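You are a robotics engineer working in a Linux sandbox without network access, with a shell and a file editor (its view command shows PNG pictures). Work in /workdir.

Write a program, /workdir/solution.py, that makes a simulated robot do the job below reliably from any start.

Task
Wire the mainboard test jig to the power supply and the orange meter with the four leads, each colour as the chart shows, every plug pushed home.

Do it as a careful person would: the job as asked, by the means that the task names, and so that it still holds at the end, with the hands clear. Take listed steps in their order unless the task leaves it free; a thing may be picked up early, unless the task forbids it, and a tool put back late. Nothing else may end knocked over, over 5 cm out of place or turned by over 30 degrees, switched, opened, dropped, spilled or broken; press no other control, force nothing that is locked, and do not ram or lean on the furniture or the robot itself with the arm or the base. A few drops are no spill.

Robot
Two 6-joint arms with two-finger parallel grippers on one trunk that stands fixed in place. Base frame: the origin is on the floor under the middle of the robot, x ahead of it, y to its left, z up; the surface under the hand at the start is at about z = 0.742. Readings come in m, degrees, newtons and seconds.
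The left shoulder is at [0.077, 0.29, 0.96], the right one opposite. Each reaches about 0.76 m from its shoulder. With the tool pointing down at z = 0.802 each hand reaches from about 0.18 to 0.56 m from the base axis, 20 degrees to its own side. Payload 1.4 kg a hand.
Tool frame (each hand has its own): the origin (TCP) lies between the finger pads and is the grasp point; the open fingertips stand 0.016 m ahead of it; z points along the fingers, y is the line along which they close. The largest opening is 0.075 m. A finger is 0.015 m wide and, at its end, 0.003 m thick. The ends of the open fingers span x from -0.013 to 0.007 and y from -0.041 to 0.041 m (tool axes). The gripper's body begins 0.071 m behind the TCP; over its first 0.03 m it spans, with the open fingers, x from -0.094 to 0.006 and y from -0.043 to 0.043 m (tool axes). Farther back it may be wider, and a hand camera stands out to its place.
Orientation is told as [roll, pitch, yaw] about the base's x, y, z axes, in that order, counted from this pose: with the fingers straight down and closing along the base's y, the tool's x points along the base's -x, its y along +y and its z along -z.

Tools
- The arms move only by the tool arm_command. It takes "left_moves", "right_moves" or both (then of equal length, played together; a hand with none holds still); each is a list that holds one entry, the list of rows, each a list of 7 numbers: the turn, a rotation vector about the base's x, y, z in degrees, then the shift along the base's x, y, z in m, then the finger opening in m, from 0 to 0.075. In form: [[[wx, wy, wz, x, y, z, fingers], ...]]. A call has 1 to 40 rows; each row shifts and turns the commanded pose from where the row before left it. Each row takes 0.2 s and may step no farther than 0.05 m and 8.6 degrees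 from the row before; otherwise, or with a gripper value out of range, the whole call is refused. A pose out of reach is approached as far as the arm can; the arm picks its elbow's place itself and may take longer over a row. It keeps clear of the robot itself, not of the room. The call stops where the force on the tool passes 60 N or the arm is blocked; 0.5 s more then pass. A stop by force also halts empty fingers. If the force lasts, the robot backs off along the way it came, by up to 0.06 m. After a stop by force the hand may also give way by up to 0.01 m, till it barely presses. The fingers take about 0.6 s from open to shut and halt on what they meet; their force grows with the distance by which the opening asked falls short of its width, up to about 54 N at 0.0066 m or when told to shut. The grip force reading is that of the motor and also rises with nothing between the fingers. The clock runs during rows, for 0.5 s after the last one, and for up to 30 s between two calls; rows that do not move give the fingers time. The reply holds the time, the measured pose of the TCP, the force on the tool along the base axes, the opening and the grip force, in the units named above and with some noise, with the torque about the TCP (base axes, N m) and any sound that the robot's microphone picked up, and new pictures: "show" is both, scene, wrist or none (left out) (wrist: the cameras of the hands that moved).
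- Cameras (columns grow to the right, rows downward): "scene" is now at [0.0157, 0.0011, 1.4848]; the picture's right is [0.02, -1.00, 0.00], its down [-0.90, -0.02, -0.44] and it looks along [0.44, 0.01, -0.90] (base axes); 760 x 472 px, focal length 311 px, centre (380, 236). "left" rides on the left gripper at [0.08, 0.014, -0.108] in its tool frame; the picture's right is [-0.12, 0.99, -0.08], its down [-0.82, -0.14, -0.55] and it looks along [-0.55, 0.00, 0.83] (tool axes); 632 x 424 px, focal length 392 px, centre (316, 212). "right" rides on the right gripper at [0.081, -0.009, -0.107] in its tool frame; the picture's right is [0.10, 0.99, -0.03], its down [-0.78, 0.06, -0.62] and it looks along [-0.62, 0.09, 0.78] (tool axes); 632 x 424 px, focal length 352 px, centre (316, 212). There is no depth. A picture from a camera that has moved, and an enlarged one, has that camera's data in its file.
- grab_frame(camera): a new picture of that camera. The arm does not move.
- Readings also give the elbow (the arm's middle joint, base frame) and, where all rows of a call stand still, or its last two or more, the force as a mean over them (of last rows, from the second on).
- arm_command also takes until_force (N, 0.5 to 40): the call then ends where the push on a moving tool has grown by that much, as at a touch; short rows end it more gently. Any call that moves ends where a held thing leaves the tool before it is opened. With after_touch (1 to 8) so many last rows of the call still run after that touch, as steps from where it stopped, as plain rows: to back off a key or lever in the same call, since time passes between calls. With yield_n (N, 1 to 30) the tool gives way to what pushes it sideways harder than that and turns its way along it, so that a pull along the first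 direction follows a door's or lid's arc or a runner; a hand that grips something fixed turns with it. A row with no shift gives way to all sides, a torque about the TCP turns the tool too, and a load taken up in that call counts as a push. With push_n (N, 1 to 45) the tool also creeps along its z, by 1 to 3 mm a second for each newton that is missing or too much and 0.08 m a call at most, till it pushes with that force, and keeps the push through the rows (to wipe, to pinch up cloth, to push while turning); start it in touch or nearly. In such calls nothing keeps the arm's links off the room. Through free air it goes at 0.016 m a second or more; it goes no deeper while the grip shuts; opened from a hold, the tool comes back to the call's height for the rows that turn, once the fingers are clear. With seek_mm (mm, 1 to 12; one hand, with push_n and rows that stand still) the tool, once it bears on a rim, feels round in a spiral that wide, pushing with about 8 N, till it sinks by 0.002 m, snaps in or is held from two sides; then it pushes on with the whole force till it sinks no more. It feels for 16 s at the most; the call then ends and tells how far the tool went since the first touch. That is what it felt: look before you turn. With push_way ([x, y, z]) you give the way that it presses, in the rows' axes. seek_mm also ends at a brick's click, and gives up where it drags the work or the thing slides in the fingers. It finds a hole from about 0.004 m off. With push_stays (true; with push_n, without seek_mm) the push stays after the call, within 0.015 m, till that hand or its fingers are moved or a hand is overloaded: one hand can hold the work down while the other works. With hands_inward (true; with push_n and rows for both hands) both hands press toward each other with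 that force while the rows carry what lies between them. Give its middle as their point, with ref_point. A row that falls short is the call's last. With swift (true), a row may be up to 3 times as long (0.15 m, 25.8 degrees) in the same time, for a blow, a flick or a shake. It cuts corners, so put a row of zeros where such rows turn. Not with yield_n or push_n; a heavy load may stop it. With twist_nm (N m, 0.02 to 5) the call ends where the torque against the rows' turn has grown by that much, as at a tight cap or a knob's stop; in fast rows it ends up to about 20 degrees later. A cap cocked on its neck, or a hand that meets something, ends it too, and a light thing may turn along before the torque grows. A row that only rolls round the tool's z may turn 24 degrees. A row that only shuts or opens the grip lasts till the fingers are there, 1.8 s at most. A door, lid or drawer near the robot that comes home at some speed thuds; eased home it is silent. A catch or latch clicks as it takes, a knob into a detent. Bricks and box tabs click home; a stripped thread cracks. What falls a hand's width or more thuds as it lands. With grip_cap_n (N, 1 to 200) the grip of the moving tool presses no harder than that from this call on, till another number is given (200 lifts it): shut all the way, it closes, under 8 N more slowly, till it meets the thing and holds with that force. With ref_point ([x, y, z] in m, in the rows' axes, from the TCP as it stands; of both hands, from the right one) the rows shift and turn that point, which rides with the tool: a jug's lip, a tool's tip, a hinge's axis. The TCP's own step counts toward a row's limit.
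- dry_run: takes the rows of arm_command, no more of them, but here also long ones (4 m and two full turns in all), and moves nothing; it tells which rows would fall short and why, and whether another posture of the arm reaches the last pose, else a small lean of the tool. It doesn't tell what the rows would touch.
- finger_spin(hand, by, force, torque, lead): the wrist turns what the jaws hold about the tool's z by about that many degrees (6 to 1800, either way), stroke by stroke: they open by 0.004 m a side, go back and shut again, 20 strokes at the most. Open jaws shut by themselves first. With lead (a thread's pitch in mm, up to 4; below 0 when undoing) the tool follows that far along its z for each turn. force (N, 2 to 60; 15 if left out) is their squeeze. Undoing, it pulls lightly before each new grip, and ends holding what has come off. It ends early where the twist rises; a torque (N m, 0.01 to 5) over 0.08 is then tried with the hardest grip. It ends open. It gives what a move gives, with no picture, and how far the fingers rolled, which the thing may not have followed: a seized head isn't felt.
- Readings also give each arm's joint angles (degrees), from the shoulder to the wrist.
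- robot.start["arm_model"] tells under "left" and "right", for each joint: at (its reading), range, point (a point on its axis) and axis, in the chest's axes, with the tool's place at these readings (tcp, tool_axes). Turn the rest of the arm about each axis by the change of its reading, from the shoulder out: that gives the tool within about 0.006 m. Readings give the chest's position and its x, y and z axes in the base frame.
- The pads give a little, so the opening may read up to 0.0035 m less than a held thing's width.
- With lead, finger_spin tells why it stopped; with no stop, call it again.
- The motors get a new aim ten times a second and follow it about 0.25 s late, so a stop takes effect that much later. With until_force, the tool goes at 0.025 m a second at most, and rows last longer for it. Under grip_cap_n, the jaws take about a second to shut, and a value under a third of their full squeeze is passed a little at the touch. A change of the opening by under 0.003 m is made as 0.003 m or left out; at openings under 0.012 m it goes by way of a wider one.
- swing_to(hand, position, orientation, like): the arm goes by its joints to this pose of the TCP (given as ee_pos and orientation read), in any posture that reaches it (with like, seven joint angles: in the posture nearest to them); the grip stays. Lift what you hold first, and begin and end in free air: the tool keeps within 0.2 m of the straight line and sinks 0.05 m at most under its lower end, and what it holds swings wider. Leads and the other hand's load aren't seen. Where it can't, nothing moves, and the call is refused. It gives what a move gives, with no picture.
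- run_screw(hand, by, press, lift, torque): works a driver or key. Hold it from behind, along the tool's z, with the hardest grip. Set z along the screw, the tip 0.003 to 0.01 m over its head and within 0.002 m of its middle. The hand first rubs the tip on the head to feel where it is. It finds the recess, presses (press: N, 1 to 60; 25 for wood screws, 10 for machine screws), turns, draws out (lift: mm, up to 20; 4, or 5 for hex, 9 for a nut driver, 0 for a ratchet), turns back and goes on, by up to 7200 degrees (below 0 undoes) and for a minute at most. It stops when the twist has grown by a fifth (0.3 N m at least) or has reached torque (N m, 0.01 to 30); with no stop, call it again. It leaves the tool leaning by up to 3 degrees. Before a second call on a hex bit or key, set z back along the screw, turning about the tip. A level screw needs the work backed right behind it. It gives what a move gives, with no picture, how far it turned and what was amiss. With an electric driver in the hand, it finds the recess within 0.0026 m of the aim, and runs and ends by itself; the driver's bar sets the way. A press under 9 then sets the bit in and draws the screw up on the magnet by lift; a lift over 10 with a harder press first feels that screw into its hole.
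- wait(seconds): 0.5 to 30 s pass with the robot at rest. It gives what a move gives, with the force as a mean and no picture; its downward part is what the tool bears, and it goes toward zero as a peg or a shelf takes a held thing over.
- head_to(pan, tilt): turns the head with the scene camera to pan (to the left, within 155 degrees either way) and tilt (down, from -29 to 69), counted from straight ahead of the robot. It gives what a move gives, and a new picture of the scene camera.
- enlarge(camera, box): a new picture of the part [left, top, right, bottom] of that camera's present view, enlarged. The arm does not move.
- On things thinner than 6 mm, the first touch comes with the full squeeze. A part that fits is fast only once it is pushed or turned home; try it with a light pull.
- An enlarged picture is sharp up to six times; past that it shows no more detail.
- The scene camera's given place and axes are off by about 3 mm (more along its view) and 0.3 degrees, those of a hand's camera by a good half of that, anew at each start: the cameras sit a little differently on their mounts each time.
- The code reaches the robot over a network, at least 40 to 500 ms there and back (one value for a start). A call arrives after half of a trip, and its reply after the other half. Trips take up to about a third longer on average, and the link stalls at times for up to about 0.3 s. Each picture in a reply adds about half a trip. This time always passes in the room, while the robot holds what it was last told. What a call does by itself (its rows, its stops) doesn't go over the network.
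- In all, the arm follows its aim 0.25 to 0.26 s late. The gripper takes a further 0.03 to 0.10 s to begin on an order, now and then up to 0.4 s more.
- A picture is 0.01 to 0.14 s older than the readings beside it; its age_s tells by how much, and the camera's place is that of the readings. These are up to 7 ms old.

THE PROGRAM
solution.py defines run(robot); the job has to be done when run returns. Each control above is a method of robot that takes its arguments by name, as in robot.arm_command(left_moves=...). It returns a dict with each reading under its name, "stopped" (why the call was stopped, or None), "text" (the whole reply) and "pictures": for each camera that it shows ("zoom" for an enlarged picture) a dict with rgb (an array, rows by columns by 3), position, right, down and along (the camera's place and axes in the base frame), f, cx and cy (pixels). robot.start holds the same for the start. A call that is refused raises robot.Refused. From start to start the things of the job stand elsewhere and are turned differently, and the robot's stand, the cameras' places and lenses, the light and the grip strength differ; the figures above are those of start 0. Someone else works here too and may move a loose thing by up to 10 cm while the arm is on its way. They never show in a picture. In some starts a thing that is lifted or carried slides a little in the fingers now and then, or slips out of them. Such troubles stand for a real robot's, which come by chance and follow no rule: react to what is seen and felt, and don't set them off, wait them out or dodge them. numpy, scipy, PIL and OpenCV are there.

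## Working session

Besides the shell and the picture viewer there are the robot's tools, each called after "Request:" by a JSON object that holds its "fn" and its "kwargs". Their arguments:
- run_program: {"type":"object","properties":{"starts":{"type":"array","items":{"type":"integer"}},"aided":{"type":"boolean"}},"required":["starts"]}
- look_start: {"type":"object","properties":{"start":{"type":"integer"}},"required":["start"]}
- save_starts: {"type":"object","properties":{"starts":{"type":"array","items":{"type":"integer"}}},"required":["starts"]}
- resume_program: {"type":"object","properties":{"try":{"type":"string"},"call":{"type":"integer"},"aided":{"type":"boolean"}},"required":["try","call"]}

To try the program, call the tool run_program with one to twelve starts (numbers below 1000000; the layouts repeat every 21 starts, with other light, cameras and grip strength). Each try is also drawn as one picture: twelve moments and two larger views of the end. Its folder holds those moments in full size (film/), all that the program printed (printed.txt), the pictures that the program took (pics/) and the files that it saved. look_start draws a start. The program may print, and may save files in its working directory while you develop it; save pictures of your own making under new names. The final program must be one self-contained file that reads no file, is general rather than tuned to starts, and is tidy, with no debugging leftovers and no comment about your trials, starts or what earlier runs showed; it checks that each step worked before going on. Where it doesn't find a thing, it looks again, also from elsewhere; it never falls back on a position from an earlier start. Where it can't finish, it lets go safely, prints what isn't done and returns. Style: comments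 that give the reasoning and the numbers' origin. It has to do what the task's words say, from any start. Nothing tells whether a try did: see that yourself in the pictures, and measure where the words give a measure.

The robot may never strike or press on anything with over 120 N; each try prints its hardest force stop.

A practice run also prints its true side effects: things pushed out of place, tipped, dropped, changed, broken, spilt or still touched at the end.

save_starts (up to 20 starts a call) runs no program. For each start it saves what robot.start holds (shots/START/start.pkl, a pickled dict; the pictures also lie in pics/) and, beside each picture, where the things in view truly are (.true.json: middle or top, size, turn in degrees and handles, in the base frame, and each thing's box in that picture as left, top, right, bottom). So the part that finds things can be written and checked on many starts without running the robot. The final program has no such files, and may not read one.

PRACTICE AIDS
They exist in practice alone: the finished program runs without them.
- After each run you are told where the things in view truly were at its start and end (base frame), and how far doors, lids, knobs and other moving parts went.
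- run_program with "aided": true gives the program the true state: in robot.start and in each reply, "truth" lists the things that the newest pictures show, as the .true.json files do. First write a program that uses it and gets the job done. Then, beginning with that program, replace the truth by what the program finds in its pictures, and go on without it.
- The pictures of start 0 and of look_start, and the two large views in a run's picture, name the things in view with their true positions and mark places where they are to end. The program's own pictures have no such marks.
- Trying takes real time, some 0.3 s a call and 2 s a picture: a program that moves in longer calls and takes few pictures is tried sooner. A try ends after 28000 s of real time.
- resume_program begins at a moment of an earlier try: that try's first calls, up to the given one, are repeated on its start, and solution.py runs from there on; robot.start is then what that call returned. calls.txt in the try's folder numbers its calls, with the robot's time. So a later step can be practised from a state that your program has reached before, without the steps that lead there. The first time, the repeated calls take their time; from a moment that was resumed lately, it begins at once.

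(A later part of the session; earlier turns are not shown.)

View /workdir/view/a.png

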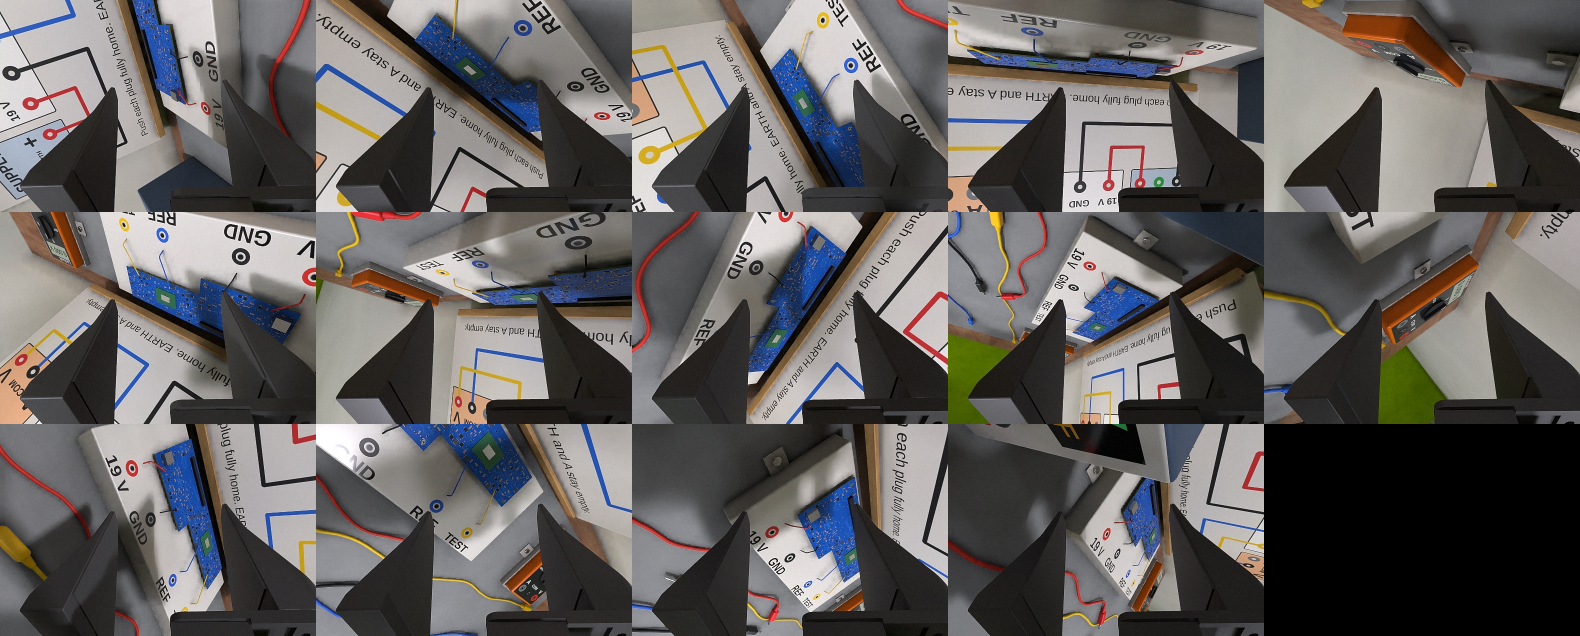

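```bash
cd /workdir && ls && wc -l src/*.py && cat mk.sh && cat src/a_geom.py src/b_kin.py src/c_arm.py
```

```text
calls.py
dev
ed.py
hang.py
ins.py
last.sh
mk.sh
mont.py
old
p.sh
pics
recal.py
recal2.py
recal3.py
recal4.py
runs
shots
solution.py
src
start0
surv.py
sw.py
t1.py
t2.py
t3.py
t4.py
t5.py
t6.py
t7.py
t8.py
t9.py
tr.sh
view
  170 src/a_geom.py
  100 src/b_kin.py
  134 src/c_arm.py
  163 src/d_see.py
  269 src/e_bench.py
  120 src/f_plan.py
  132 src/g_calib.py
   55 src/h_hold.py
  290 src/i_skill.py
  265 src/j_job.py
 1698 total
cd /workdir; cat src/*.py dev/devlib.py dev/$1.py > solution.py; python3 -m pyflakes solution.py 2>/dev/null | head
"""Wire the test jig to the power supply and the meter with four banana leads.

Lengths are in metres, forces in newtons and angles in radians unless a name says otherwise.
"""
import itertools
from collections import namedtuple

import cv2
import numpy as np
from scipy import ndimage, sparse
from scipy.optimize import least_squares, minimize
from scipy.sparse.csgraph import dijkstra
from scipy.spatial.transform import Rotation

DEG = np.pi / 180
MM = 0.001
UP = np.array([0.0, 0.0, 1.0])


class Failed(Exception):
    """A step did not work; the message says which."""


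# ---------------------------------------------------------------- geometry

def norm(v):
    return np.linalg.norm(v, axis=-1)


def unit(v):
    return np.asarray(v, float) / norm(v)[..., None]


def heading(azimuth):
    return np.stack([np.cos(azimuth), np.sin(azimuth), 0 * azimuth], -1)


def azimuth_of(v):
    return np.arctan2(v[..., 1], v[..., 0])


def wrapped(angle):
    return (angle + np.pi) % (2 * np.pi) - np.pi


def turn(axis, angle=1.0):
    """Rotation matrices about one axis; `angle` may be an array."""
    vectors = np.multiply.outer(angle, np.asarray(axis, float))
    return Rotation.from_rotvec(vectors.reshape(-1, 3)).as_matrix().reshape(vectors.shape + (3,))


def rotation_vector(matrix):
    return Rotation.from_matrix(matrix).as_rotvec()


def apply(matrix, v):
    return np.einsum('...ij,...j->...i', matrix, v)


def grid(*ranges):
    """Every combination of the given values, as one flat array for each range."""
    return [values.ravel() for values in np.meshgrid(*ranges, indexing='ij')]


class Frame:
    """An origin and three axes (the columns of `axes`)."""

    def __init__(self, origin, axes):
        self.origin, self.axes = np.asarray(origin, float), np.asarray(axes, float)

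    @classmethod
    def level(cls, origin, azimuth):
        return cls(origin, turn(UP, azimuth))

    def world(self, local):
        return self.origin + np.asarray(local) @ self.axes.T

    def local(self, world):
        return (np.asarray(world) - self.origin) @ self.axes

    def moved(self, shift):
        return Frame(self.origin + shift, self.axes)

    def inverse(self):
        return Frame(self.local(np.zeros(3)), self.axes.T)

    def __matmul__(self, inner):
        return Frame(self.world(inner.origin), self.axes @ inner.axes)


class Box:
    """The space between two corners in a frame."""

    def __init__(self, frame, low, high):
        self.frame, self.low, self.high = frame, np.asarray(low, float), np.asarray(high, float)

    def distance(self, points):
        beyond = np.abs(self.frame.local(points) - (self.low + self.high) / 2) - (self.high - self.low) / 2
        return norm(np.maximum(beyond, 0)) + np.minimum(beyond.max(-1), 0)

    def corners(self):
        return self.frame.world(list(itertools.product(*zip(self.low, self.high))))


class Patch:
    """A pixel grid on a frame's x-y plane: columns run along x, rows against y."""

    def __init__(self, frame, x_range, y_range, pitch):
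        self.frame, self.pitch = frame, pitch
        self.corner = np.array([x_range[0], y_range[1]])
        self.shape = (int(np.ptp(y_range) / pitch) + 1, int(np.ptp(x_range) / pitch) + 1)

    def world(self, pixels):
        flat = self.corner + np.asarray(pixels) * [self.pitch, -self.pitch]
        return self.frame.origin + flat @ self.frame.axes[:, :2].T

    def pixel(self, points):
        return (self.frame.local(points)[..., :2] - self.corner) / [self.pitch, -self.pitch]

    def points(self):
        return self.world(np.stack(np.meshgrid(np.arange(self.shape[1]), np.arange(self.shape[0])), -1))


def sample(image, pixels, outside=0.0):
    """Values of a one-channel image at (column, row) places."""
    return ndimage.map_coordinates(image, [pixels[..., 1], pixels[..., 0]], order=1, cval=outside)


class View:
    """A picture and the pinhole camera that took it."""

    def __init__(self, picture):
        self.rgb, self.focal = np.asarray(picture['rgb'], np.uint8), picture['f']
        # The camera data count from a pixel's corner, arrays from its middle.
        self.centre = np.array([picture['cx'], picture['cy']]) - 0.5
        self.frame = Frame(picture['position'], np.transpose([picture[k] for k in ('right', 'down', 'along')]))

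    def pixel(self, points):
        local = self.frame.local(points)
        return self.centre + self.focal * local[..., :2] / np.maximum(local[..., 2:], 1e-4)

    def ray(self, pixels):
        flat = (np.asarray(pixels) - self.centre) / self.focal
        return unit(flat @ self.frame.axes[:, :2].T + self.frame.axes[:, 2])

    def inset(self, pixels):
        """How far the pixels lie inside the picture's border."""
        return np.minimum(pixels, np.array(self.rgb.shape[1::-1]) - 1 - pixels).min(-1)


def pierce(origin, rays, plane):
    """Where rays from `origin` meet the x-y plane of the frame `plane`."""
    normal = plane.axes[:, 2]
    return origin + rays * (((plane.origin - origin) @ normal) / (rays @ normal))[..., None]


def rectify(views, patch):
    """The patch seen square on, each pixel from the sharpest view that shows it; black where none does."""
    points = patch.points()
    image, best = np.zeros(patch.shape + (3,), np.uint8), np.zeros(patch.shape)
    for view in views:
        pixels = view.pixel(points).astype(np.float32)
        inset = view.inset(pixels)
        rank = np.where(inset > 2, view.focal + inset, 0)
        better = rank > best
        image[better] = cv2.remap(view.rgb, pixels, None, cv2.INTER_LINEAR)[better]
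        best = np.maximum(best, rank)
    return image


# ---------------------------------------------------------------- the arm's kinematics

# What separates the true arm from its readings, and how large each part may be expected to be:
# zero errors of the six joints (the wrist's are the "2 to 6 degrees" of the robot's data), shift
# and tilt of the arm's foot, give of joints 2 to 5 under gravity (rad per N m), and shift of the hand.
ERROR_MEAN = np.r_[np.zeros(11), 0.001, 0.0005, 0.007, 0.014, np.zeros(3)]
ERROR_SPREAD = np.r_[[0.01] * 3, [0.05] * 3, [0.012] * 5, 0.0005, 0.001, 0.003, 0.005, [0.002] * 3]

Chain = namedtuple('Chain', 'joints axes tool tcp')


class Kinematics:
    """A yaw joint, three pitch joints, a wrist yaw and a roll; all angles are 0 with the arm straight up.

    The sizes and limits are taken from the robot's arm model. Every method takes stacks of poses."""

    def __init__(self, start, side):
        model = start['arm_model'][side]
        used = [0, 1, 3, 4, 5, 6]                   # the model's third joint is a rigid placeholder
        chest = Frame(start['chest position'], np.transpose(start['chest axes']))
        points = chest.world(model['point'])[used]
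        tool = Frame(chest.world(model['tcp']), chest.axes @ np.transpose(model['tool_axes']))
        self.hand = -np.array([tool.local(points[5])[0], 0, tool.local(points[4])[2]])
        self.foot = np.r_[points[0, :2], points[1, 2]]
        self.shoulder = norm(points[1] - self.foot)
        links = np.diff([*points[1:4], tool.world(-self.hand)], axis=0)
        self.lengths = norm(links)
        pitches = np.arctan2(links @ unit(points[1] - self.foot), links[:, 2])
        offsets = np.diff(pitches, prepend=0) - np.radians(model['at'])[used][1:4]
        self.limits = np.radians(model['range'])[used]
        self.limits[1:4] += wrapped(offsets)[:, None]
        self.limits[4] -= 90 * DEG                  # the wrist yaw reads 90 degrees when straight
        self.limits[0] = [-100 * DEG, 100 * DEG]    # the work lies in front of the robot
        self.limits[2, 0] = 12 * DEG                # keep off the singular, fully stretched elbow
        self.error = ERROR_MEAN.copy()

    def chain(self, q):
        """The arm as the motors read it."""
        q = np.asarray(q, float)
        out = heading(q[..., 0])
        across = np.cross(UP, out)
        pitches = np.cumsum(q[..., 1:4], -1)
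        joints = [self.foot + 0 * out, self.foot + self.shoulder * out]
        for i, length in enumerate(self.lengths):
            pitch = pitches[..., i, None]
            joints.append(joints[-1] + length * (np.sin(pitch) * out + np.cos(pitch) * UP))
        wrist = turn(UP, q[..., 0]) @ turn([0, 1, 0], pitches[..., 2])
        tool = wrist @ turn([1, 0, 0], q[..., 4]) @ turn(UP, q[..., 5])
        axes = [UP + 0 * out, across, across, across, wrist[..., 0], tool[..., 2]]
        return Chain(np.stack(joints + joints[-1:], -2), np.stack(axes, -2), tool, joints[-1] + tool @ self.hand)

    def angles(self, tool, tcp):
        """Inverse of `chain`. A pose out of reach gives a straight elbow, which is beyond its limit."""
        wrist = tcp - tool @ self.hand - self.foot
        yaw = azimuth_of(wrist)
        out = heading(yaw)
        pitch = np.arctan2((tool[..., 2] * out).sum(-1), tool[..., 2, 2])
        r = (wrist * out).sum(-1) - self.shoulder - self.lengths[2] * np.sin(pitch)
        h = wrist[..., 2] - self.lengths[2] * np.cos(pitch)
        upper, fore = self.lengths[:2]
        elbow = np.arccos(np.clip((r * r + h * h - upper ** 2 - fore ** 2) / (2 * upper * fore), -1, 1))
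        lift = np.arctan2(r, h) - np.arctan2(fore * np.sin(elbow), upper + fore * np.cos(elbow))
        rest = np.swapaxes(turn(UP, yaw) @ turn([0, 1, 0], pitch), -1, -2) @ tool
        return np.stack([yaw, lift, elbow, wrapped(pitch - lift - elbow),
                         np.arctan2(-rest[..., 1, 2], rest[..., 2, 2]),
                         np.arctan2(-rest[..., 0, 1], rest[..., 0, 0])], -1)

    def deviation(self, q, error):
        """True joint angles less the read ones. The masses are rough: the fitted give absorbs their scale."""
        joints, axes, tool, tcp = self.chain(q)
        masses = [(1.2, joints[..., 1:3, :].mean(-2)), (1.0, joints[..., 2:4, :].mean(-2)),
                  (0.45, joints[..., 3:5, :].mean(-2)), (1.1, tcp + tool @ [-0.035, 0, -0.105])]
        deviation = error[:6] + np.zeros(np.shape(q))
        for j in range(1, 5):
            moment = sum(9.8 * mass * np.cross(UP, centre - joints[..., j, :]) for mass, centre in masses[j - 1:])
            deviation[..., j] += error[10 + j] * (moment * axes[..., j, :]).sum(-1)
        return deviation

    def pose(self, q, error=None):
        """The true tool axes and TCP at the read angles q."""
        error = self.error if error is None else error
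        _, _, tool, tcp = self.chain(q + self.deviation(q, error))
        tilt = turn([error[9], error[10], 0])
        return tilt @ tool, self.foot + error[6:9] + (tcp + tool @ error[15:] - self.foot) @ tilt.T

    def solve(self, tool, tcp):
        """Inverse of `pose`."""
        tilt = turn([self.error[9], self.error[10], 0])
        shape = np.broadcast_shapes(np.shape(tool)[:-2], np.shape(tcp)[:-1])
        q = true = self.angles(np.broadcast_to(tilt.T @ tool, shape + (3, 3)),
                               self.foot + (tcp - tool @ self.error[15:] - self.foot - self.error[6:9]) @ tilt)
        for _ in range(3):
            q = true - self.deviation(q, self.error)
        return q

    def slack(self, q, spare=0):
        """How far the nearest joint is from its limit, beyond what it should have to spare."""
        return (np.minimum(q - self.limits[:, 0], self.limits[:, 1] - q) - spare).min(-1)


# ---------------------------------------------------------------- moving an arm

class Link:
    """The robot, with its latest readings kept and the snaps that it has heard counted."""

    def __init__(self, robot):
        self.robot, self.readings, self.snaps = robot, robot.start, 0

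    def call(self, control, **arguments):
        try:
            reply = getattr(self.robot, control)(**arguments)
        except self.robot.Refused as refusal:
            raise Failed(f'{control} was refused: {refusal}') from refusal
        if 'left_ee_pos' in reply:
            self.readings = reply
        self.snaps += 'snap' in str(reply.get('heard'))
        return reply

    def enlarge(self, camera, whole, points, focal):
        """The camera's view `whole`, and as many enlarged views of that focal length as it takes to show the points."""
        size = np.array(whole.rgb.shape[1::-1])
        span = np.round(size / np.clip(focal / whole.focal, 1, 6))
        pixels = np.clip(whole.pixel(points).reshape(-1, 2), 0, size)
        counts = np.ceil(np.ptp(pixels, axis=0) / (0.95 * span) + 1e-6)
        views = [whole]
        for index in itertools.product(*map(np.arange, counts)):
            middle = (pixels.min(0) + pixels.max(0)) / 2 + (index - (counts - 1) / 2) * 0.95 * span
            if np.any(np.all(np.abs(pixels - middle) < span / 2, axis=1)):
                corner = np.clip(np.round(middle - span / 2), 0, size - span)
                reply = self.call('enlarge', camera=camera, box=[int(v) for v in np.r_[corner, corner + span]])
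                views.append(View(reply['pictures']['zoom']))
        return views


class Arm(Kinematics):
    """One arm with its gripper and camera."""

    # Folded up above its own shoulder, where it neither hides the bench nor meets a wall.
    PARK = np.array([0, -28, 60, 88, 0, 0]) * DEG
    WIDEST = 0.075
    # N m per rad by which a joint is held back from its aim, from the force readings under a push.
    STIFFNESS = np.array([230, 230, 230, 14, 14, 11])

    def __init__(self, link, side):
        super().__init__(link.robot.start, side)
        self.link, self.side = link, side
        self.aim, self.bias, self.opening = self.q, np.zeros(6), self.WIDEST
        self.mount = self.read_frame().inverse() @ View(link.robot.start['pictures'][side]).frame

    def read(self, name):
        return self.link.readings[f'{self.side}_{name}']

    def read_frame(self):
        axes = Rotation.from_euler('xyz', self.read('orientation'), degrees=True).as_matrix()
        return Frame(self.read('ee_pos'), axes @ np.diag([-1.0, 1.0, -1.0]))

    @property
    def q(self):
        """The joint angles, worked out from the pose reading, which is finer than their own."""
        frame = self.read_frame()
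        return self.angles(frame.axes, frame.origin)

    def frame(self):
        """Where the tool truly is."""
        tool, tcp = self.pose(self.q)
        return Frame(tcp, tool)

    def look(self, points=None, focal=0):
        """The hand camera's view, and enlarged ones of any given points, each with the camera's true place."""
        views = [View(self.link.call('grab_frame', camera=self.side)['pictures'][self.side])]
        camera = views[0].frame = self.frame() @ self.mount
        if points is not None:
            views = self.link.enlarge(self.side, views[0], points, focal)
        for view in views:
            view.frame = camera
        return views

    def rows(self, path):
        """Rows that lead through the joint angles in `path`, kept under the 0.05 m and 8.6 degrees a row may take."""
        rows = []
        for a, b in zip(path[:-1], path[1:]):
            for count in itertools.count(1):
                _, _, tool, tcp = self.chain(np.linspace(a, b, count + 1))
                turns = np.degrees(rotation_vector(tool[1:] @ np.swapaxes(tool[:-1], 1, 2)))
                shifts = np.diff(tcp, axis=0)
                if norm(turns).max() < 7 and norm(shifts).max() < 0.04:
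                    break
            rows += np.c_[turns, shifts, np.full(count, self.opening)].tolist()
        return rows

    def play(self, path):
        """Lead the motors' aim through `path`, and let it stand there for a row."""
        rows = self.rows([self.aim, *path, path[-1]])
        self.aim = path[-1]
        for first in range(0, len(rows), 40):
            reply = self.link.call('arm_command', **{self.side + '_moves': [rows[first:first + 40]]})
            if reply['stopped']:
                self.aim = self.q
                raise Failed(reply['stopped'])

    def move(self, path):
        """A move through free air. It counts from where the arm is, so that no error builds up in the aim."""
        self.aim = self.q
        self.play(path)
        self.bias = self.aim - self.q
        if norm(self.chain(self.aim).tcp - self.read('ee_pos')) > 0.08:      # sag and friction explain half of that
            raise Failed(f'the {self.side} arm fell short')

    def reach(self, frame):
        return self.solve(frame.axes, frame.origin)

    def approach(self, frames):
        """Step through poses on a line and learn the bias of the aim that makes up for sag and friction on it."""
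        for frame in frames:
            self.press([frame])
            if norm(self.read('wrist_force')) > 30:     # twice what friction makes of the reading
                raise Failed(f'the {self.side} hand met something')
            self.bias = self.bias + 0.7 * (self.reach(frame) - self.q)      # not all of it: part of the miss is chance

    def spring(self, q, force, at):
        """The joints are springs: this far they must be aimed beyond q to press with `force` at the tool's point `at`."""
        joints, axes, tool, tcp = self.chain(q)
        return np.cross(axes, tcp + tool @ at - joints) @ force / self.STIFFNESS

    def press(self, frames, force=np.zeros(3), at=np.zeros(3)):
        """After `approach`, lead the tool through poses while it presses with that force."""
        self.play([q + self.bias + self.spring(q, force, at) for q in map(self.reach, frames)])

    def grip(self, opening):
        self.opening = opening
        self.play([self.aim])
        return self.read('grip_width')
```

```bash
cd /workdir && cat src/d_see.py src/e_bench.py
```

```text
# ---------------------------------------------------------------- finding things in pictures

# Colours of the leads, as multiples of the grey mat's red, green and blue.
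LEAD_COLOURS = {'red': (1.3, 0.38, 0.35), 'black': (0.31, 0.3, 0.3),
                'blue': (0.38, 0.68, 1.35), 'yellow': (1.5, 1.25, 0.24)}

Ring = namedtuple('Ring', 'point score colour')


def disc(diameter):
    return cv2.getStructuringElement(cv2.MORPH_ELLIPSE, (int(diameter) | 1,) * 2)


def opened(mask, diameter):
    return cv2.morphologyEx(np.uint8(mask), cv2.MORPH_OPEN, disc(diameter)) > 0


def grown(mask, diameter):
    return cv2.dilate(np.uint8(mask), disc(diameter)) > 0


def largest_part(mask):
    labels, count = ndimage.label(mask)
    return labels == 1 + np.argmax(np.bincount(labels.ravel())[1:]) if count else mask


def pixels_of(mask):
    return np.argwhere(mask)[:, ::-1]


def peaks(score, least, spacing):
    """Local maxima of a score image as (column, row), the highest first."""
    score = np.float32(score)
    found = pixels_of((score > least) & (score == cv2.dilate(score, disc(2 * spacing))))
    return found[np.argsort(-score[found[:, 1], found[:, 0]])]


def colour_name(rgb):
    """The nearest printed colour; black, grey and white are all 'plain'."""
    if np.ptp(rgb) < 0.3 * (max(rgb) + 20):
        return 'plain'
    hue = cv2.cvtColor(np.float32([[rgb]]), cv2.COLOR_RGB2HSV)[0, 0, 0]
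    hues = {'red': 0, 'yellow': 48, 'green': 135, 'blue': 220}
    return min(hues, key=lambda name: abs(wrapped((hue - hues[name]) * DEG)))


def find_rings(views, patch, radius):
    """Sockets and printed rings: places where the colour depends mostly on the distance from the middle."""
    image = np.float32(rectify(views, patch))
    reach = round(1.2 * radius / patch.pitch)
    distance = np.hypot(*np.mgrid[-reach - 1:reach + 2, -reach - 1:reach + 2])
    circles = np.maximum(1 - np.abs(distance - np.arange(reach + 1)[:, None, None]), 0)
    circles /= circles.sum()

    def power(kernel):
        return (cv2.filter2D(image, -1, kernel) ** 2).sum(-1) / kernel.sum()

    flat = power(circles.sum(0))
    variance = cv2.filter2D((image ** 2).sum(-1), -1, circles.sum(0)) - flat
    score = (sum(power(circle) for circle in circles) - flat) / (variance + 60)     # 60: the cameras' grain
    rings = []
    for pixel in peaks(score, 0.35, reach)[:80]:
        before, after = sample(score, pixel - np.eye(2)), sample(score, pixel + np.eye(2))
        top = score[pixel[1], pixel[0]]
        middle = pixel + (after - before) / (2 * (2 * top - before - after) + 1e-9)     # the parabola's vertex
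        band = middle + 0.76 * radius / patch.pitch * heading(np.arange(16) * np.pi / 8)[:, :2]
        rgb = [np.median(sample(image[..., channel], band)) for channel in range(3)]
        rings.append(Ring(patch.world(middle), top, colour_name(rgb)))
    return rings


def find_row(rings, offsets, colours, rightward):
    """The rings, from left to right, that stand in a row with about these offsets and have these colours."""
    points, rows = np.array([ring.point for ring in rings]), []
    for first, last in itertools.permutations(points, 2):
        if (last - first) @ rightward > 0 and abs(norm(last - first) / np.ptp(offsets) - 1) < 0.12:
            expected = first + np.outer((offsets - offsets[0]) / np.ptp(offsets), last - first)
            misses = norm(expected[:, None] - points)
            row = [rings[i] for i in misses.argmin(1)]
            if misses.min(1).max() < 3 * MM and sorted(ring.colour for ring in row) == sorted(colours):
                rows.append(row)
    return max(rows, key=lambda row: sum(ring.score for ring in row), default=None)


def misfit(image, colour, darkest, brightest):
    """Each pixel's distance from a colour that may be lit more or less brightly."""
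    colour = np.float32(colour)
    shade = np.clip((image * colour).sum(-1) / ((colour ** 2).sum(-1) + 1e-6), darkest, brightest)
    return norm(image - shade[..., None] * colour)


def lead_maps(image, mat):
    """For each lead colour, how surely (0 to 1) each pixel has it rather than another's or the background's."""
    small = cv2.medianBlur(cv2.resize(image, None, fx=0.25, fy=0.25, interpolation=cv2.INTER_AREA), 15)
    background = np.float32(cv2.resize(small, image.shape[1::-1]) / mat)
    image = np.float32(cv2.GaussianBlur(image, (0, 0), 0.6) / mat)
    misfits = {name: misfit(image, colour, 0.5, 1.3) for name, colour in LEAD_COLOURS.items()}
    misfits['background'] = np.minimum(misfit(image, background, 0.7, 1.1), misfit(image, (1, 1, 1), 0.75, 2))
    maps = {}
    for name in LEAD_COLOURS:
        others = np.min([value for other, value in misfits.items() if other != name], axis=0)
        maps[name] = np.clip(0.5 + (others - misfits[name] - 0.04) / (others + misfits[name] + 0.04), 0, 1)
    return maps


def beyond_polygon(places, corners):
    """About how far each place lies outside a convex polygon; negative inside."""
    normals = unit((np.roll(corners, 1, axis=0) - corners)[:, ::-1] * [1, -1])
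    normals *= np.where((normals * (corners - corners.mean(0))).sum(1) < 0, -1, 1)[:, None]
    return (places @ normals.T - (corners * normals).sum(1)).max(1)


def outline_weights(places, outside, blur):
    """Weights that take the mean just inside an outline less the mean just outside it."""
    weights = -outside * np.exp(-0.5 * (outside / blur) ** 2)
    weights /= np.where(weights > 0, weights[weights > 0].sum(), -weights[weights < 0].sum())
    return places[np.abs(outside) < 3 * blur], weights[np.abs(outside) < 3 * blur]


def fit_shape(image, patch, shape, points, azimuths):
    """The level pose near the given candidates at which a shape's weighted samples of the image sum highest.

    `shape` gives sample places and weights for an azimuth. Returns the score, the place and the azimuth."""
    def score(point, azimuth):
        places, weights = shape(azimuth)
        return sample(image, patch.pixel(point[..., None, :] + places @ turn(UP, azimuth)[:, :2].T)) @ weights

    scores = np.array([score(points, azimuth) for azimuth in azimuths])
    a, p = np.unravel_index(scores.argmax(), scores.shape)

    def pose(x):
        return points[p] + [x[0] * MM, x[1] * MM, 0], azimuths[a] + x[2] * 2 * DEG

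    best = minimize(lambda x: -score(*pose(x)), np.zeros(3), method='Nelder-Mead',
                    options={'initial_simplex': np.eye(4, 3), 'xatol': 0.05})
    return -best.fun, *pose(best.x)


def trace(toll, start, end=None):
    """The pixels of the cheapest way through an image of tolls, on which a cable costs 1 and all else more.

    Without an end, the way leads to where it has gained the most by following the cable."""
    index = np.arange(toll.size).reshape(toll.shape)
    steps = [(index[:, :-1], index[:, 1:], 1), (index[:-1], index[1:], 1),
             (index[:-1, :-1], index[1:, 1:], 2 ** 0.5), (index[:-1, 1:], index[1:, :-1], 2 ** 0.5)]
    here, there, length = np.hstack([np.reshape(np.broadcast_arrays(*step), (3, -1)) for step in steps])
    here, there = here.astype(int), there.astype(int)
    graph = sparse.csr_matrix((length * (toll.flat[here] + toll.flat[there]) / 2, (here, there)), (toll.size,) * 2)

    def node(pixel):
        return np.ravel_multi_index(np.int32(pixel[::-1] + 0.5), toll.shape, mode='clip')

    costs, previous = dijkstra(graph, directed=False, indices=node(start), return_predecessors=True)
    if end is None:
        gains = 4 * norm(pixels_of(toll > 0) - start) - costs
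        way = [np.where(toll.ravel() < 2, gains, -np.inf).argmax()]
    else:
        way = [node(end)]
    while previous[way[-1]] >= 0:
        way.append(previous[way[-1]])
    return np.transpose(np.unravel_index(way[::-1], toll.shape))[:, ::-1]


# ---------------------------------------------------------------- the bench

# Sizes of the equipment, measured in rectified pictures. They all vary together by a few percent,
# so each is multiplied by the scale that the length of the jig's row of sockets gives.
JIG_SOCKETS, JIG_HEIGHT = np.array([-103, -44, 44, 103]) * MM, 28 * MM
METER_SOCKETS, METER_HEIGHT = np.array([-26, 0, 26]) * MM, 32 * MM
SUPPLY_SOCKETS, SUPPLY_SOCKET_HEIGHT = np.array([-35.1, 0, 35.1]) * MM, 33 * MM
SUPPLY_SIZE, SUPPLY_RIM = np.array([112, 145, 126]) * MM, 2 * MM       # the panel stands out of the blue case by its rim
SUPPLY_PIVOT = np.array([0, 0.16, 0])       # what the supply turns about when its front is pushed aside
RING_RADIUS = 8.5 * MM
PLUG_WIDTH, PLUG_LENGTH, PIN_LENGTH, SLEEVE_LENGTH = 12 * MM, 29 * MM, 16 * MM, 10 * MM
LEAD_LENGTH = 0.465         # between the middles of its plugs; the one size that does not vary
ARCH_HEIGHT = 0.13          # how high a cable rises from a plug that stands in the jig or the meter

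# The sockets from left to right, on the bench as on the chart.
SOCKET_NAMES = ['supply -', 'supply EARTH', 'supply +', 'jig 19 V', 'jig GND', 'jig REF', 'jig TEST',
                'meter A', 'meter COM', 'meter V']

BASE = Frame(np.zeros(3), np.eye(3))
BASE_PLATE = Box(BASE, [-0.1, -0.43, 0.75], [0.16, 0.43, 0.87])      # the robot's, on which both arms stand
MAT = Box(BASE, [-0.41, -0.25, -1], [0.41, -0.03, 1])       # its part in front of the devices, in the bench's frame

Socket = namedtuple('Socket', 'panel colour')       # the panel's origin is the hole, its z points out of it
# A plug that lies on the bench: the middle of its body, the heading of its pin, and how clearly it shows.
Plug = namedtuple('Plug', 'colour middle azimuth score')


class Bench:
    """What the scene camera has found.

    `frame` lies on the bench top under the middle of the jig's sockets: x runs along them to the
    right, y toward the wall."""

    def __init__(self, link):
        self.link = link
        self.height = 0.742         # good to about 0.01 m; calibrating an arm measures it
        self.sockets, self.wired, self.plugs = {}, {}, []

    def photograph(self, points, focal=1150, pan=0):
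        """Views that show the points; a focal length of 1150 px resolves 0.75 mm on the bench."""
        whole = View(self.link.call('head_to', pan=pan, tilt=58)['pictures']['scene'])
        return self.link.enlarge('scene', whole, points, focal)

    def find_fixtures(self, views):
        """Locate the jig and the meter in its cradle, both of which are screwed down, and the chart behind the jig."""
        ahead = Frame.level([0, 0, self.height + JIG_HEIGHT], -90 * DEG)
        rings = find_rings(views, Patch(ahead, (-0.6, 0.6), (0.2, 0.8), 0.8 * MM), RING_RADIUS)
        jig = find_row(rings, JIG_SOCKETS, ['red', 'plain', 'blue', 'yellow'], ahead.axes[:, 0])
        meter = find_row(rings, METER_SOCKETS, ['plain', 'plain', 'red'], ahead.axes[:, 0])
        if not (jig and meter):
            raise Failed('the sockets of the jig and the meter were not found')
        self.eye = views[0].frame.origin
        row = jig[-1].point - jig[0].point
        self.scale = norm(row) / np.ptp(JIG_SOCKETS)
        for name, ring in zip(SOCKET_NAMES[3:], jig + meter):
            top = self.height + self.scale * (JIG_HEIGHT if 'jig' in name else METER_HEIGHT)
            point = pierce(self.eye, ring.point - self.eye, Frame.level(top * UP, 0))
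            self.sockets[name] = Socket(Frame.level(point, azimuth_of(row)), ring.colour)
        middle = np.mean([self.sockets[name].panel.origin for name in SOCKET_NAMES[3:7]], axis=0)
        self.frame = Frame.level(np.r_[middle[:2], self.height], azimuth_of(row))
        # The chart, 0.42 m wide, leans against the wall by about 7 degrees.
        leaning = Frame(self.frame.world([0, 0.126, 0]), self.frame.axes @ turn([1, 0, 0], 82.5 * DEG))
        self.chart = Patch(leaning, (-0.21, 0.21), (0.05, 0.34), 0.7 * MM)

    def plane(self, height):
        return Frame(self.frame.world(height * UP), self.frame.axes)

    def read_chart(self, views):
        """The lead colour for each socket that gets one: the colour of the line below its ring on the chart."""
        rings = find_rings(views, self.chart, 9.5 * MM)
        level = np.median([ring.point[2] for ring in rings[:len(SOCKET_NAMES)]] or [0])
        rings = [ring for ring in rings if abs(ring.point[2] - level) < 5 * MM and ring.score > 0.6]
        rings.sort(key=lambda ring: self.frame.local(ring.point)[0])
        if [ring.colour for ring in rings[3:]] != [self.sockets[name].colour for name in SOCKET_NAMES[3:]]:
            raise Failed("the chart's rings do not match the sockets")
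        self.supply_colours = [ring.colour for ring in rings[:3]]
        image = cv2.medianBlur(rectify(views, self.chart), 3)
        paper = np.median(image)
        wiring = {}
        for name, ring in zip(SOCKET_NAMES, rings):
            column, row = np.round(self.chart.pixel(ring.point) + [0, 35 * MM / self.chart.pitch]).astype(int)
            colour = 'black' if image[row, column].max() < 0.45 * paper else colour_name(image[row, column] * 1.0)
            if colour in LEAD_COLOURS:
                wiring[name] = colour
        if sorted(wiring.values()) != sorted(2 * list(LEAD_COLOURS)):
            raise Failed('the chart does not show two ends for each lead')
        return wiring

    def find_supply(self, views):
        """Fit the outline of the supply's blue case. `supply` lies under the middle of its front panel, y into the case."""
        width, depth, height = self.scale * SUPPLY_SIZE
        patch = Patch(self.plane(height / 2), (-0.6, 0.05), (-0.28, 0.26), MM)
        image = np.float32(cv2.GaussianBlur(rectify(views, patch), (0, 0), 1) / self.mat)
        # Hue is used because shade changes it little: 0 for the mat, 0.2 for the case, 0.55 for lead and mainboard.
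        blueness = (image[..., 2] - image[..., 0]) / (image[..., 2] + image[..., 0] + 0.05)
        blueness[(blueness > 0.36) | (image[..., 0] > 0.8)] = 0
        case = largest_part(opened(blueness > 0.09, 21))
        if not case.any():
            raise Failed('the supply was not found')
        likeness = np.clip(2 * blueness / np.median(blueness[case]) - 0.5, 0, 1)
        corners = Box(BASE, [-width / 2, SUPPLY_RIM - depth / 2, -height / 2],
                      [width / 2, depth / 2 - SUPPLY_RIM, height / 2]).corners()
        top, walls = [1, 3, 7, 5], [[0, 1, 3, 2], [4, 5, 7, 6], [2, 3, 7, 6]]      # left, right and back

        def shape(azimuth):
            eye = Frame.level(middle, azimuth).local(self.eye)
            outline = pierce(eye, corners - eye, BASE)[:, :2]
            places = np.transpose(grid(*[np.arange(-0.16, 0.16, 0.7 * blur)] * 2))
            outside = beyond_polygon(places, outline[top])
            for wall in walls:
                centre, beyond = corners[wall].mean(0), beyond_polygon(places, outline[wall])
                facing = unit(centre) @ unit(eye - centre)
                # Walls help the rough search only, and not at a grazing angle, where they mirror the room.
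                if facing > 0.3 and blur > 5 * MM:
                    outside = np.minimum(outside, beyond)
                elif facing > 0:
                    outside[beyond < 0] = 1
            return outline_weights(places, outside, blur)

        middle = patch.world(pixels_of(case).mean(0))
        azimuths = azimuth_of(self.frame.axes[:, 0]) + np.arange(-100, 101, 5) * DEG
        for blur in (10 * MM, 5 * MM, 3 * MM):
            near = middle + np.transpose(grid(*[np.arange(-6, 7) * blur] * 2, [0]))
            score, middle, *azimuths = fit_shape(likeness, patch, shape, near, azimuths)
        if score < 0.5:
            raise Failed("the supply's outline was not found")
        self.place_supply(Frame.level(middle, azimuths[0]) @ Frame.level([0, -depth / 2, -height / 2], 0))

    def place_supply(self, frame):
        self.supply = frame
        for name, offset, colour in zip(SOCKET_NAMES, SUPPLY_SOCKETS, self.supply_colours):
            hole = self.supply.world(self.scale * np.array([offset, 0, SUPPLY_SOCKET_HEIGHT]))
            self.sockets[name] = Socket(Frame(hole, self.supply.axes @ turn([1, 0, 0], 90 * DEG)), colour)

    def devices(self):
        """Boxes round the three devices, their knobs and the plugs that are in."""
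        meter = Frame(np.r_[self.sockets['meter COM'].panel.origin[:2], self.height], self.frame.axes)
        width, depth, height = SUPPLY_SIZE / MM
        boxes = [(self.frame, [-150, -31, 0], [150, 100, JIG_HEIGHT / MM]),
                 (self.frame, [-110, 30, 0], [115, 104, 42]),                   # the mainboard
                 (self.frame, [-166, 30, 0], [166, 60, 6]),                     # the mounting tabs
                 (meter, [-47, -25, 0], [47, 130, METER_HEIGHT / MM]),
                 (meter, [-22, 28, 0], [22, 74, 48]),                           # the range dial
                 (meter, [-68, 40, 0], [68, 70, 6]),
                 (self.supply, [-width / 2, 0, 0], [width / 2, depth, height]),
                 (self.supply, [-34, -10, 66], [-18, 0, 81]),                   # the knobs
                 (self.supply, [18, -10, 66], [34, 0, 81])]
        boxes += [(self.sockets[name].panel, [-7, -7, 0], [7, 7, 40]) for name in self.wired]
        return [Box(frame, np.multiply(low, self.scale * MM), np.multiply(high, self.scale * MM))
                for frame, low, high in boxes]

    def open_ground(self, patch, eye):
        """Mask of where the bench top is not hidden from `eye` by a device or the robot's base plate."""
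        mask = np.uint8(np.abs(self.frame.local(patch.points())[..., 1] + 0.07) < 0.2)
        for box in self.devices() + [BASE_PLATE]:
            corners = box.corners()
            corners[:, 2] = np.minimum(corners[:, 2], eye[2] - 0.03)
            outline = patch.pixel(pierce(eye, corners - eye, patch.frame))
            cv2.fillConvexPoly(mask, cv2.convexHull(np.int32(np.round(outline))), 0)
        return mask

    def find_plugs(self, colour, likeness, patch, eye):
        """The plugs that show in one colour's map, the clearest first."""
        half_length, half_width, sleeve = self.scale * np.array([PLUG_LENGTH / 2, PLUG_WIDTH / 2, SLEEVE_LENGTH])
        places = np.transpose(grid(np.linspace(-1, 1, 41) * (half_length + sleeve), np.linspace(-13, 13, 23) * MM))
        thickness = cv2.GaussianBlur(likeness, (0, 0), 5 * MM / patch.pitch)
        plugs = []
        for pixel in peaks(thickness, 0.45, 15 * MM / patch.pitch)[:12]:
            near = patch.world(pixel)

            def shape(azimuth):
                # Seen at a slant, the body's sides widen its outline.
                slant = np.abs(Frame.level(eye, azimuth).local(near)[:2]) / (eye[2] - near[2])
                body = (np.abs(places) - [half_length, half_width] - 0.6 * half_width * slant).max(1)
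                tail = np.maximum(places[:, 0], np.abs(places[:, 1]) - half_width / 2)
                return outline_weights(places, np.minimum(body, tail), 2.5 * MM)

            around = near + np.transpose(grid(*[np.arange(-6, 7, 3) * MM] * 2, [0]))
            fits = [fit_shape(likeness, patch, shape, around, np.arange(0, 360, 10) * DEG)]
            fits.append(fit_shape(likeness, patch, shape, around, [fits[0][2] + np.pi]))
            score, middle, azimuth = max(fits, key=lambda fit: fit[0])
            plugs.append(Plug(colour, middle, azimuth, score))
        return [plug for plug in sorted(plugs, key=lambda plug: -plug.score) if plug.score > 0.6 and
                not any(other.score > plug.score and norm(other.middle - plug.middle) < 10 * MM for other in plugs)]

    def ground(self):
        """The part of the bench where leads may lie, at the height of a lying plug's axis."""
        return Patch(self.plane(self.scale * PLUG_WIDTH / 2), (-0.54, 0.52), (-0.28, 0.14), 0.8 * MM)

    def survey(self, views):
        """Locate everything that is loose."""
        patch = self.ground()
        self.mat = np.median(rectify(views, Patch(self.frame, (-0.3, 0.3), (-0.2, -0.06), 3 * MM)), axis=(0, 1))
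        self.find_supply(views)
        self.visible = self.open_ground(patch, self.eye)
        self.maps, self.plugs, self.unseen = {}, [], []
        for colour, likeness in lead_maps(rectify(views, patch), self.mat).items():
            self.maps[colour] = self.visible * likeness
            plugs = self.find_plugs(colour, self.maps[colour], patch, self.eye)
            bodies = patch.world(pixels_of(opened(likeness > 0.5, 6 * MM / patch.pitch)))
            for name in [name for name in self.wired if self.wired[name] == colour]:
                body = pierce(self.eye, self.sockets[name].panel.world(0.8 * PLUG_LENGTH * UP) - self.eye, patch.frame)
                if not np.any(norm(bodies - body) < 6 * MM):
                    self.unseen.append(name)
                    if len(plugs) + len(self.anchors(colour)) > 2:      # it has come out, and lies on the bench
                        del self.wired[name]
            self.plugs += plugs[:2 - len(self.anchors(colour))]
        self.plugs += [self.hidden_plug(colour) for colour in self.maps
                       if len(self.anchors(colour)) < 2 and all(plug.colour != colour for plug in self.plugs)]

    def anchors(self, colour):
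        """Where the lead's cable leaves those of its plugs that are in."""
        return [self.sockets[name].panel.world((PLUG_LENGTH + SLEEVE_LENGTH) * UP)
                for name in self.wired if self.wired[name] == colour]

    def follow(self, colour, start, end=None):
        """Points along a lead. Where its colour is missing, it rather runs under something than over bare ground."""
        patch = self.ground()
        cover = cv2.dilate(np.max([*self.maps.values(), 1.0 - self.visible], axis=0), disc(3))
        toll = 1 + 10 * (1 - cv2.GaussianBlur(self.maps[colour], (0, 0), 1)) ** 2 + 30 * (1 - cover)
        ends = [patch.pixel(pierce(self.eye, point - self.eye, patch.frame))
                for point in (start, end) if point is not None]
        return patch.world(ndimage.gaussian_filter1d(trace(toll, *ends) * 1.0, 6, axis=0, mode='nearest'))

    def hidden_plug(self, colour):
        """A stand-in for a plug that does not show: where its cable is last seen."""
        seen = largest_part(opened(self.maps[colour] > 0.6, 3))
        if not seen.any():
            raise Failed(f'the {colour} lead was not found')
        course = self.follow(colour, self.follow(colour, self.ground().world(pixels_of(seen)[0]))[-1])
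        for anchor in self.anchors(colour):
            course = course if norm(course[0] - anchor) > norm(course[-1] - anchor) else course[::-1]
        return Plug(colour, course[0], azimuth_of(course[0] - course[:30][-1]), 0)

    def course(self, plug):
        """Points along the cable, from this plug on."""
        others = [other.middle for other in self.plugs if other.colour == plug.colour and other is not plug]
        return self.follow(plug.colour, plug.middle, *others, *self.anchors(plug.colour))

    def uncovered(self, plug):
        """The points of the cable's course up to where it first runs under another lead."""
        course = self.course(plug)
        pixels = self.ground().pixel(course)
        covered = np.any([sample(self.maps[other], pixels) > 0.7 for other in self.maps if other != plug.colour], axis=0)
        return course[:1 + np.argmax(np.r_[covered, True])]

    def slack(self, colour, points):
        """By how much the lead's loose plug could go beyond the points; the bends at its two ends take 0.055 m."""
        return np.min([LEAD_LENGTH - 0.055 - norm(points - anchor) for anchor in self.anchors(colour)] +
                      [np.ones(len(points))], axis=0)

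    def crowding(self, colour, middles, azimuths, width):
        """The area (mm2) of cables and plugs where the fingers would land round things of that colour and width."""
        along, across = grid(np.arange(-22, 17, 2) * MM, np.arange(-18, 19, 2) * MM)
        offsets = np.c_[along, across, 0 * along] @ np.swapaxes(turn(UP, azimuths), -1, -2)
        pixels = self.ground().pixel(middles[..., None, :] + offsets)
        beside = np.abs(across) > width / 2 + 4 * MM
        return 4 * np.any([(sample(likeness, pixels) > 0.6) & (beside | (other != colour))
                           for other, likeness in self.maps.items()], axis=0).sum(-1)

    def free_ground(self, colour, points):
        """How far the points lie from the other leads and from where the mat ends or is hidden."""
        patch = self.ground()
        free = self.visible & (MAT.distance(self.frame.local(patch.points())) < 0)
        for other, likeness in self.maps.items():
            free &= (likeness < 0.6) | (other == colour)
        return sample(ndimage.distance_transform_edt(free), patch.pixel(points)) * patch.pitch
```

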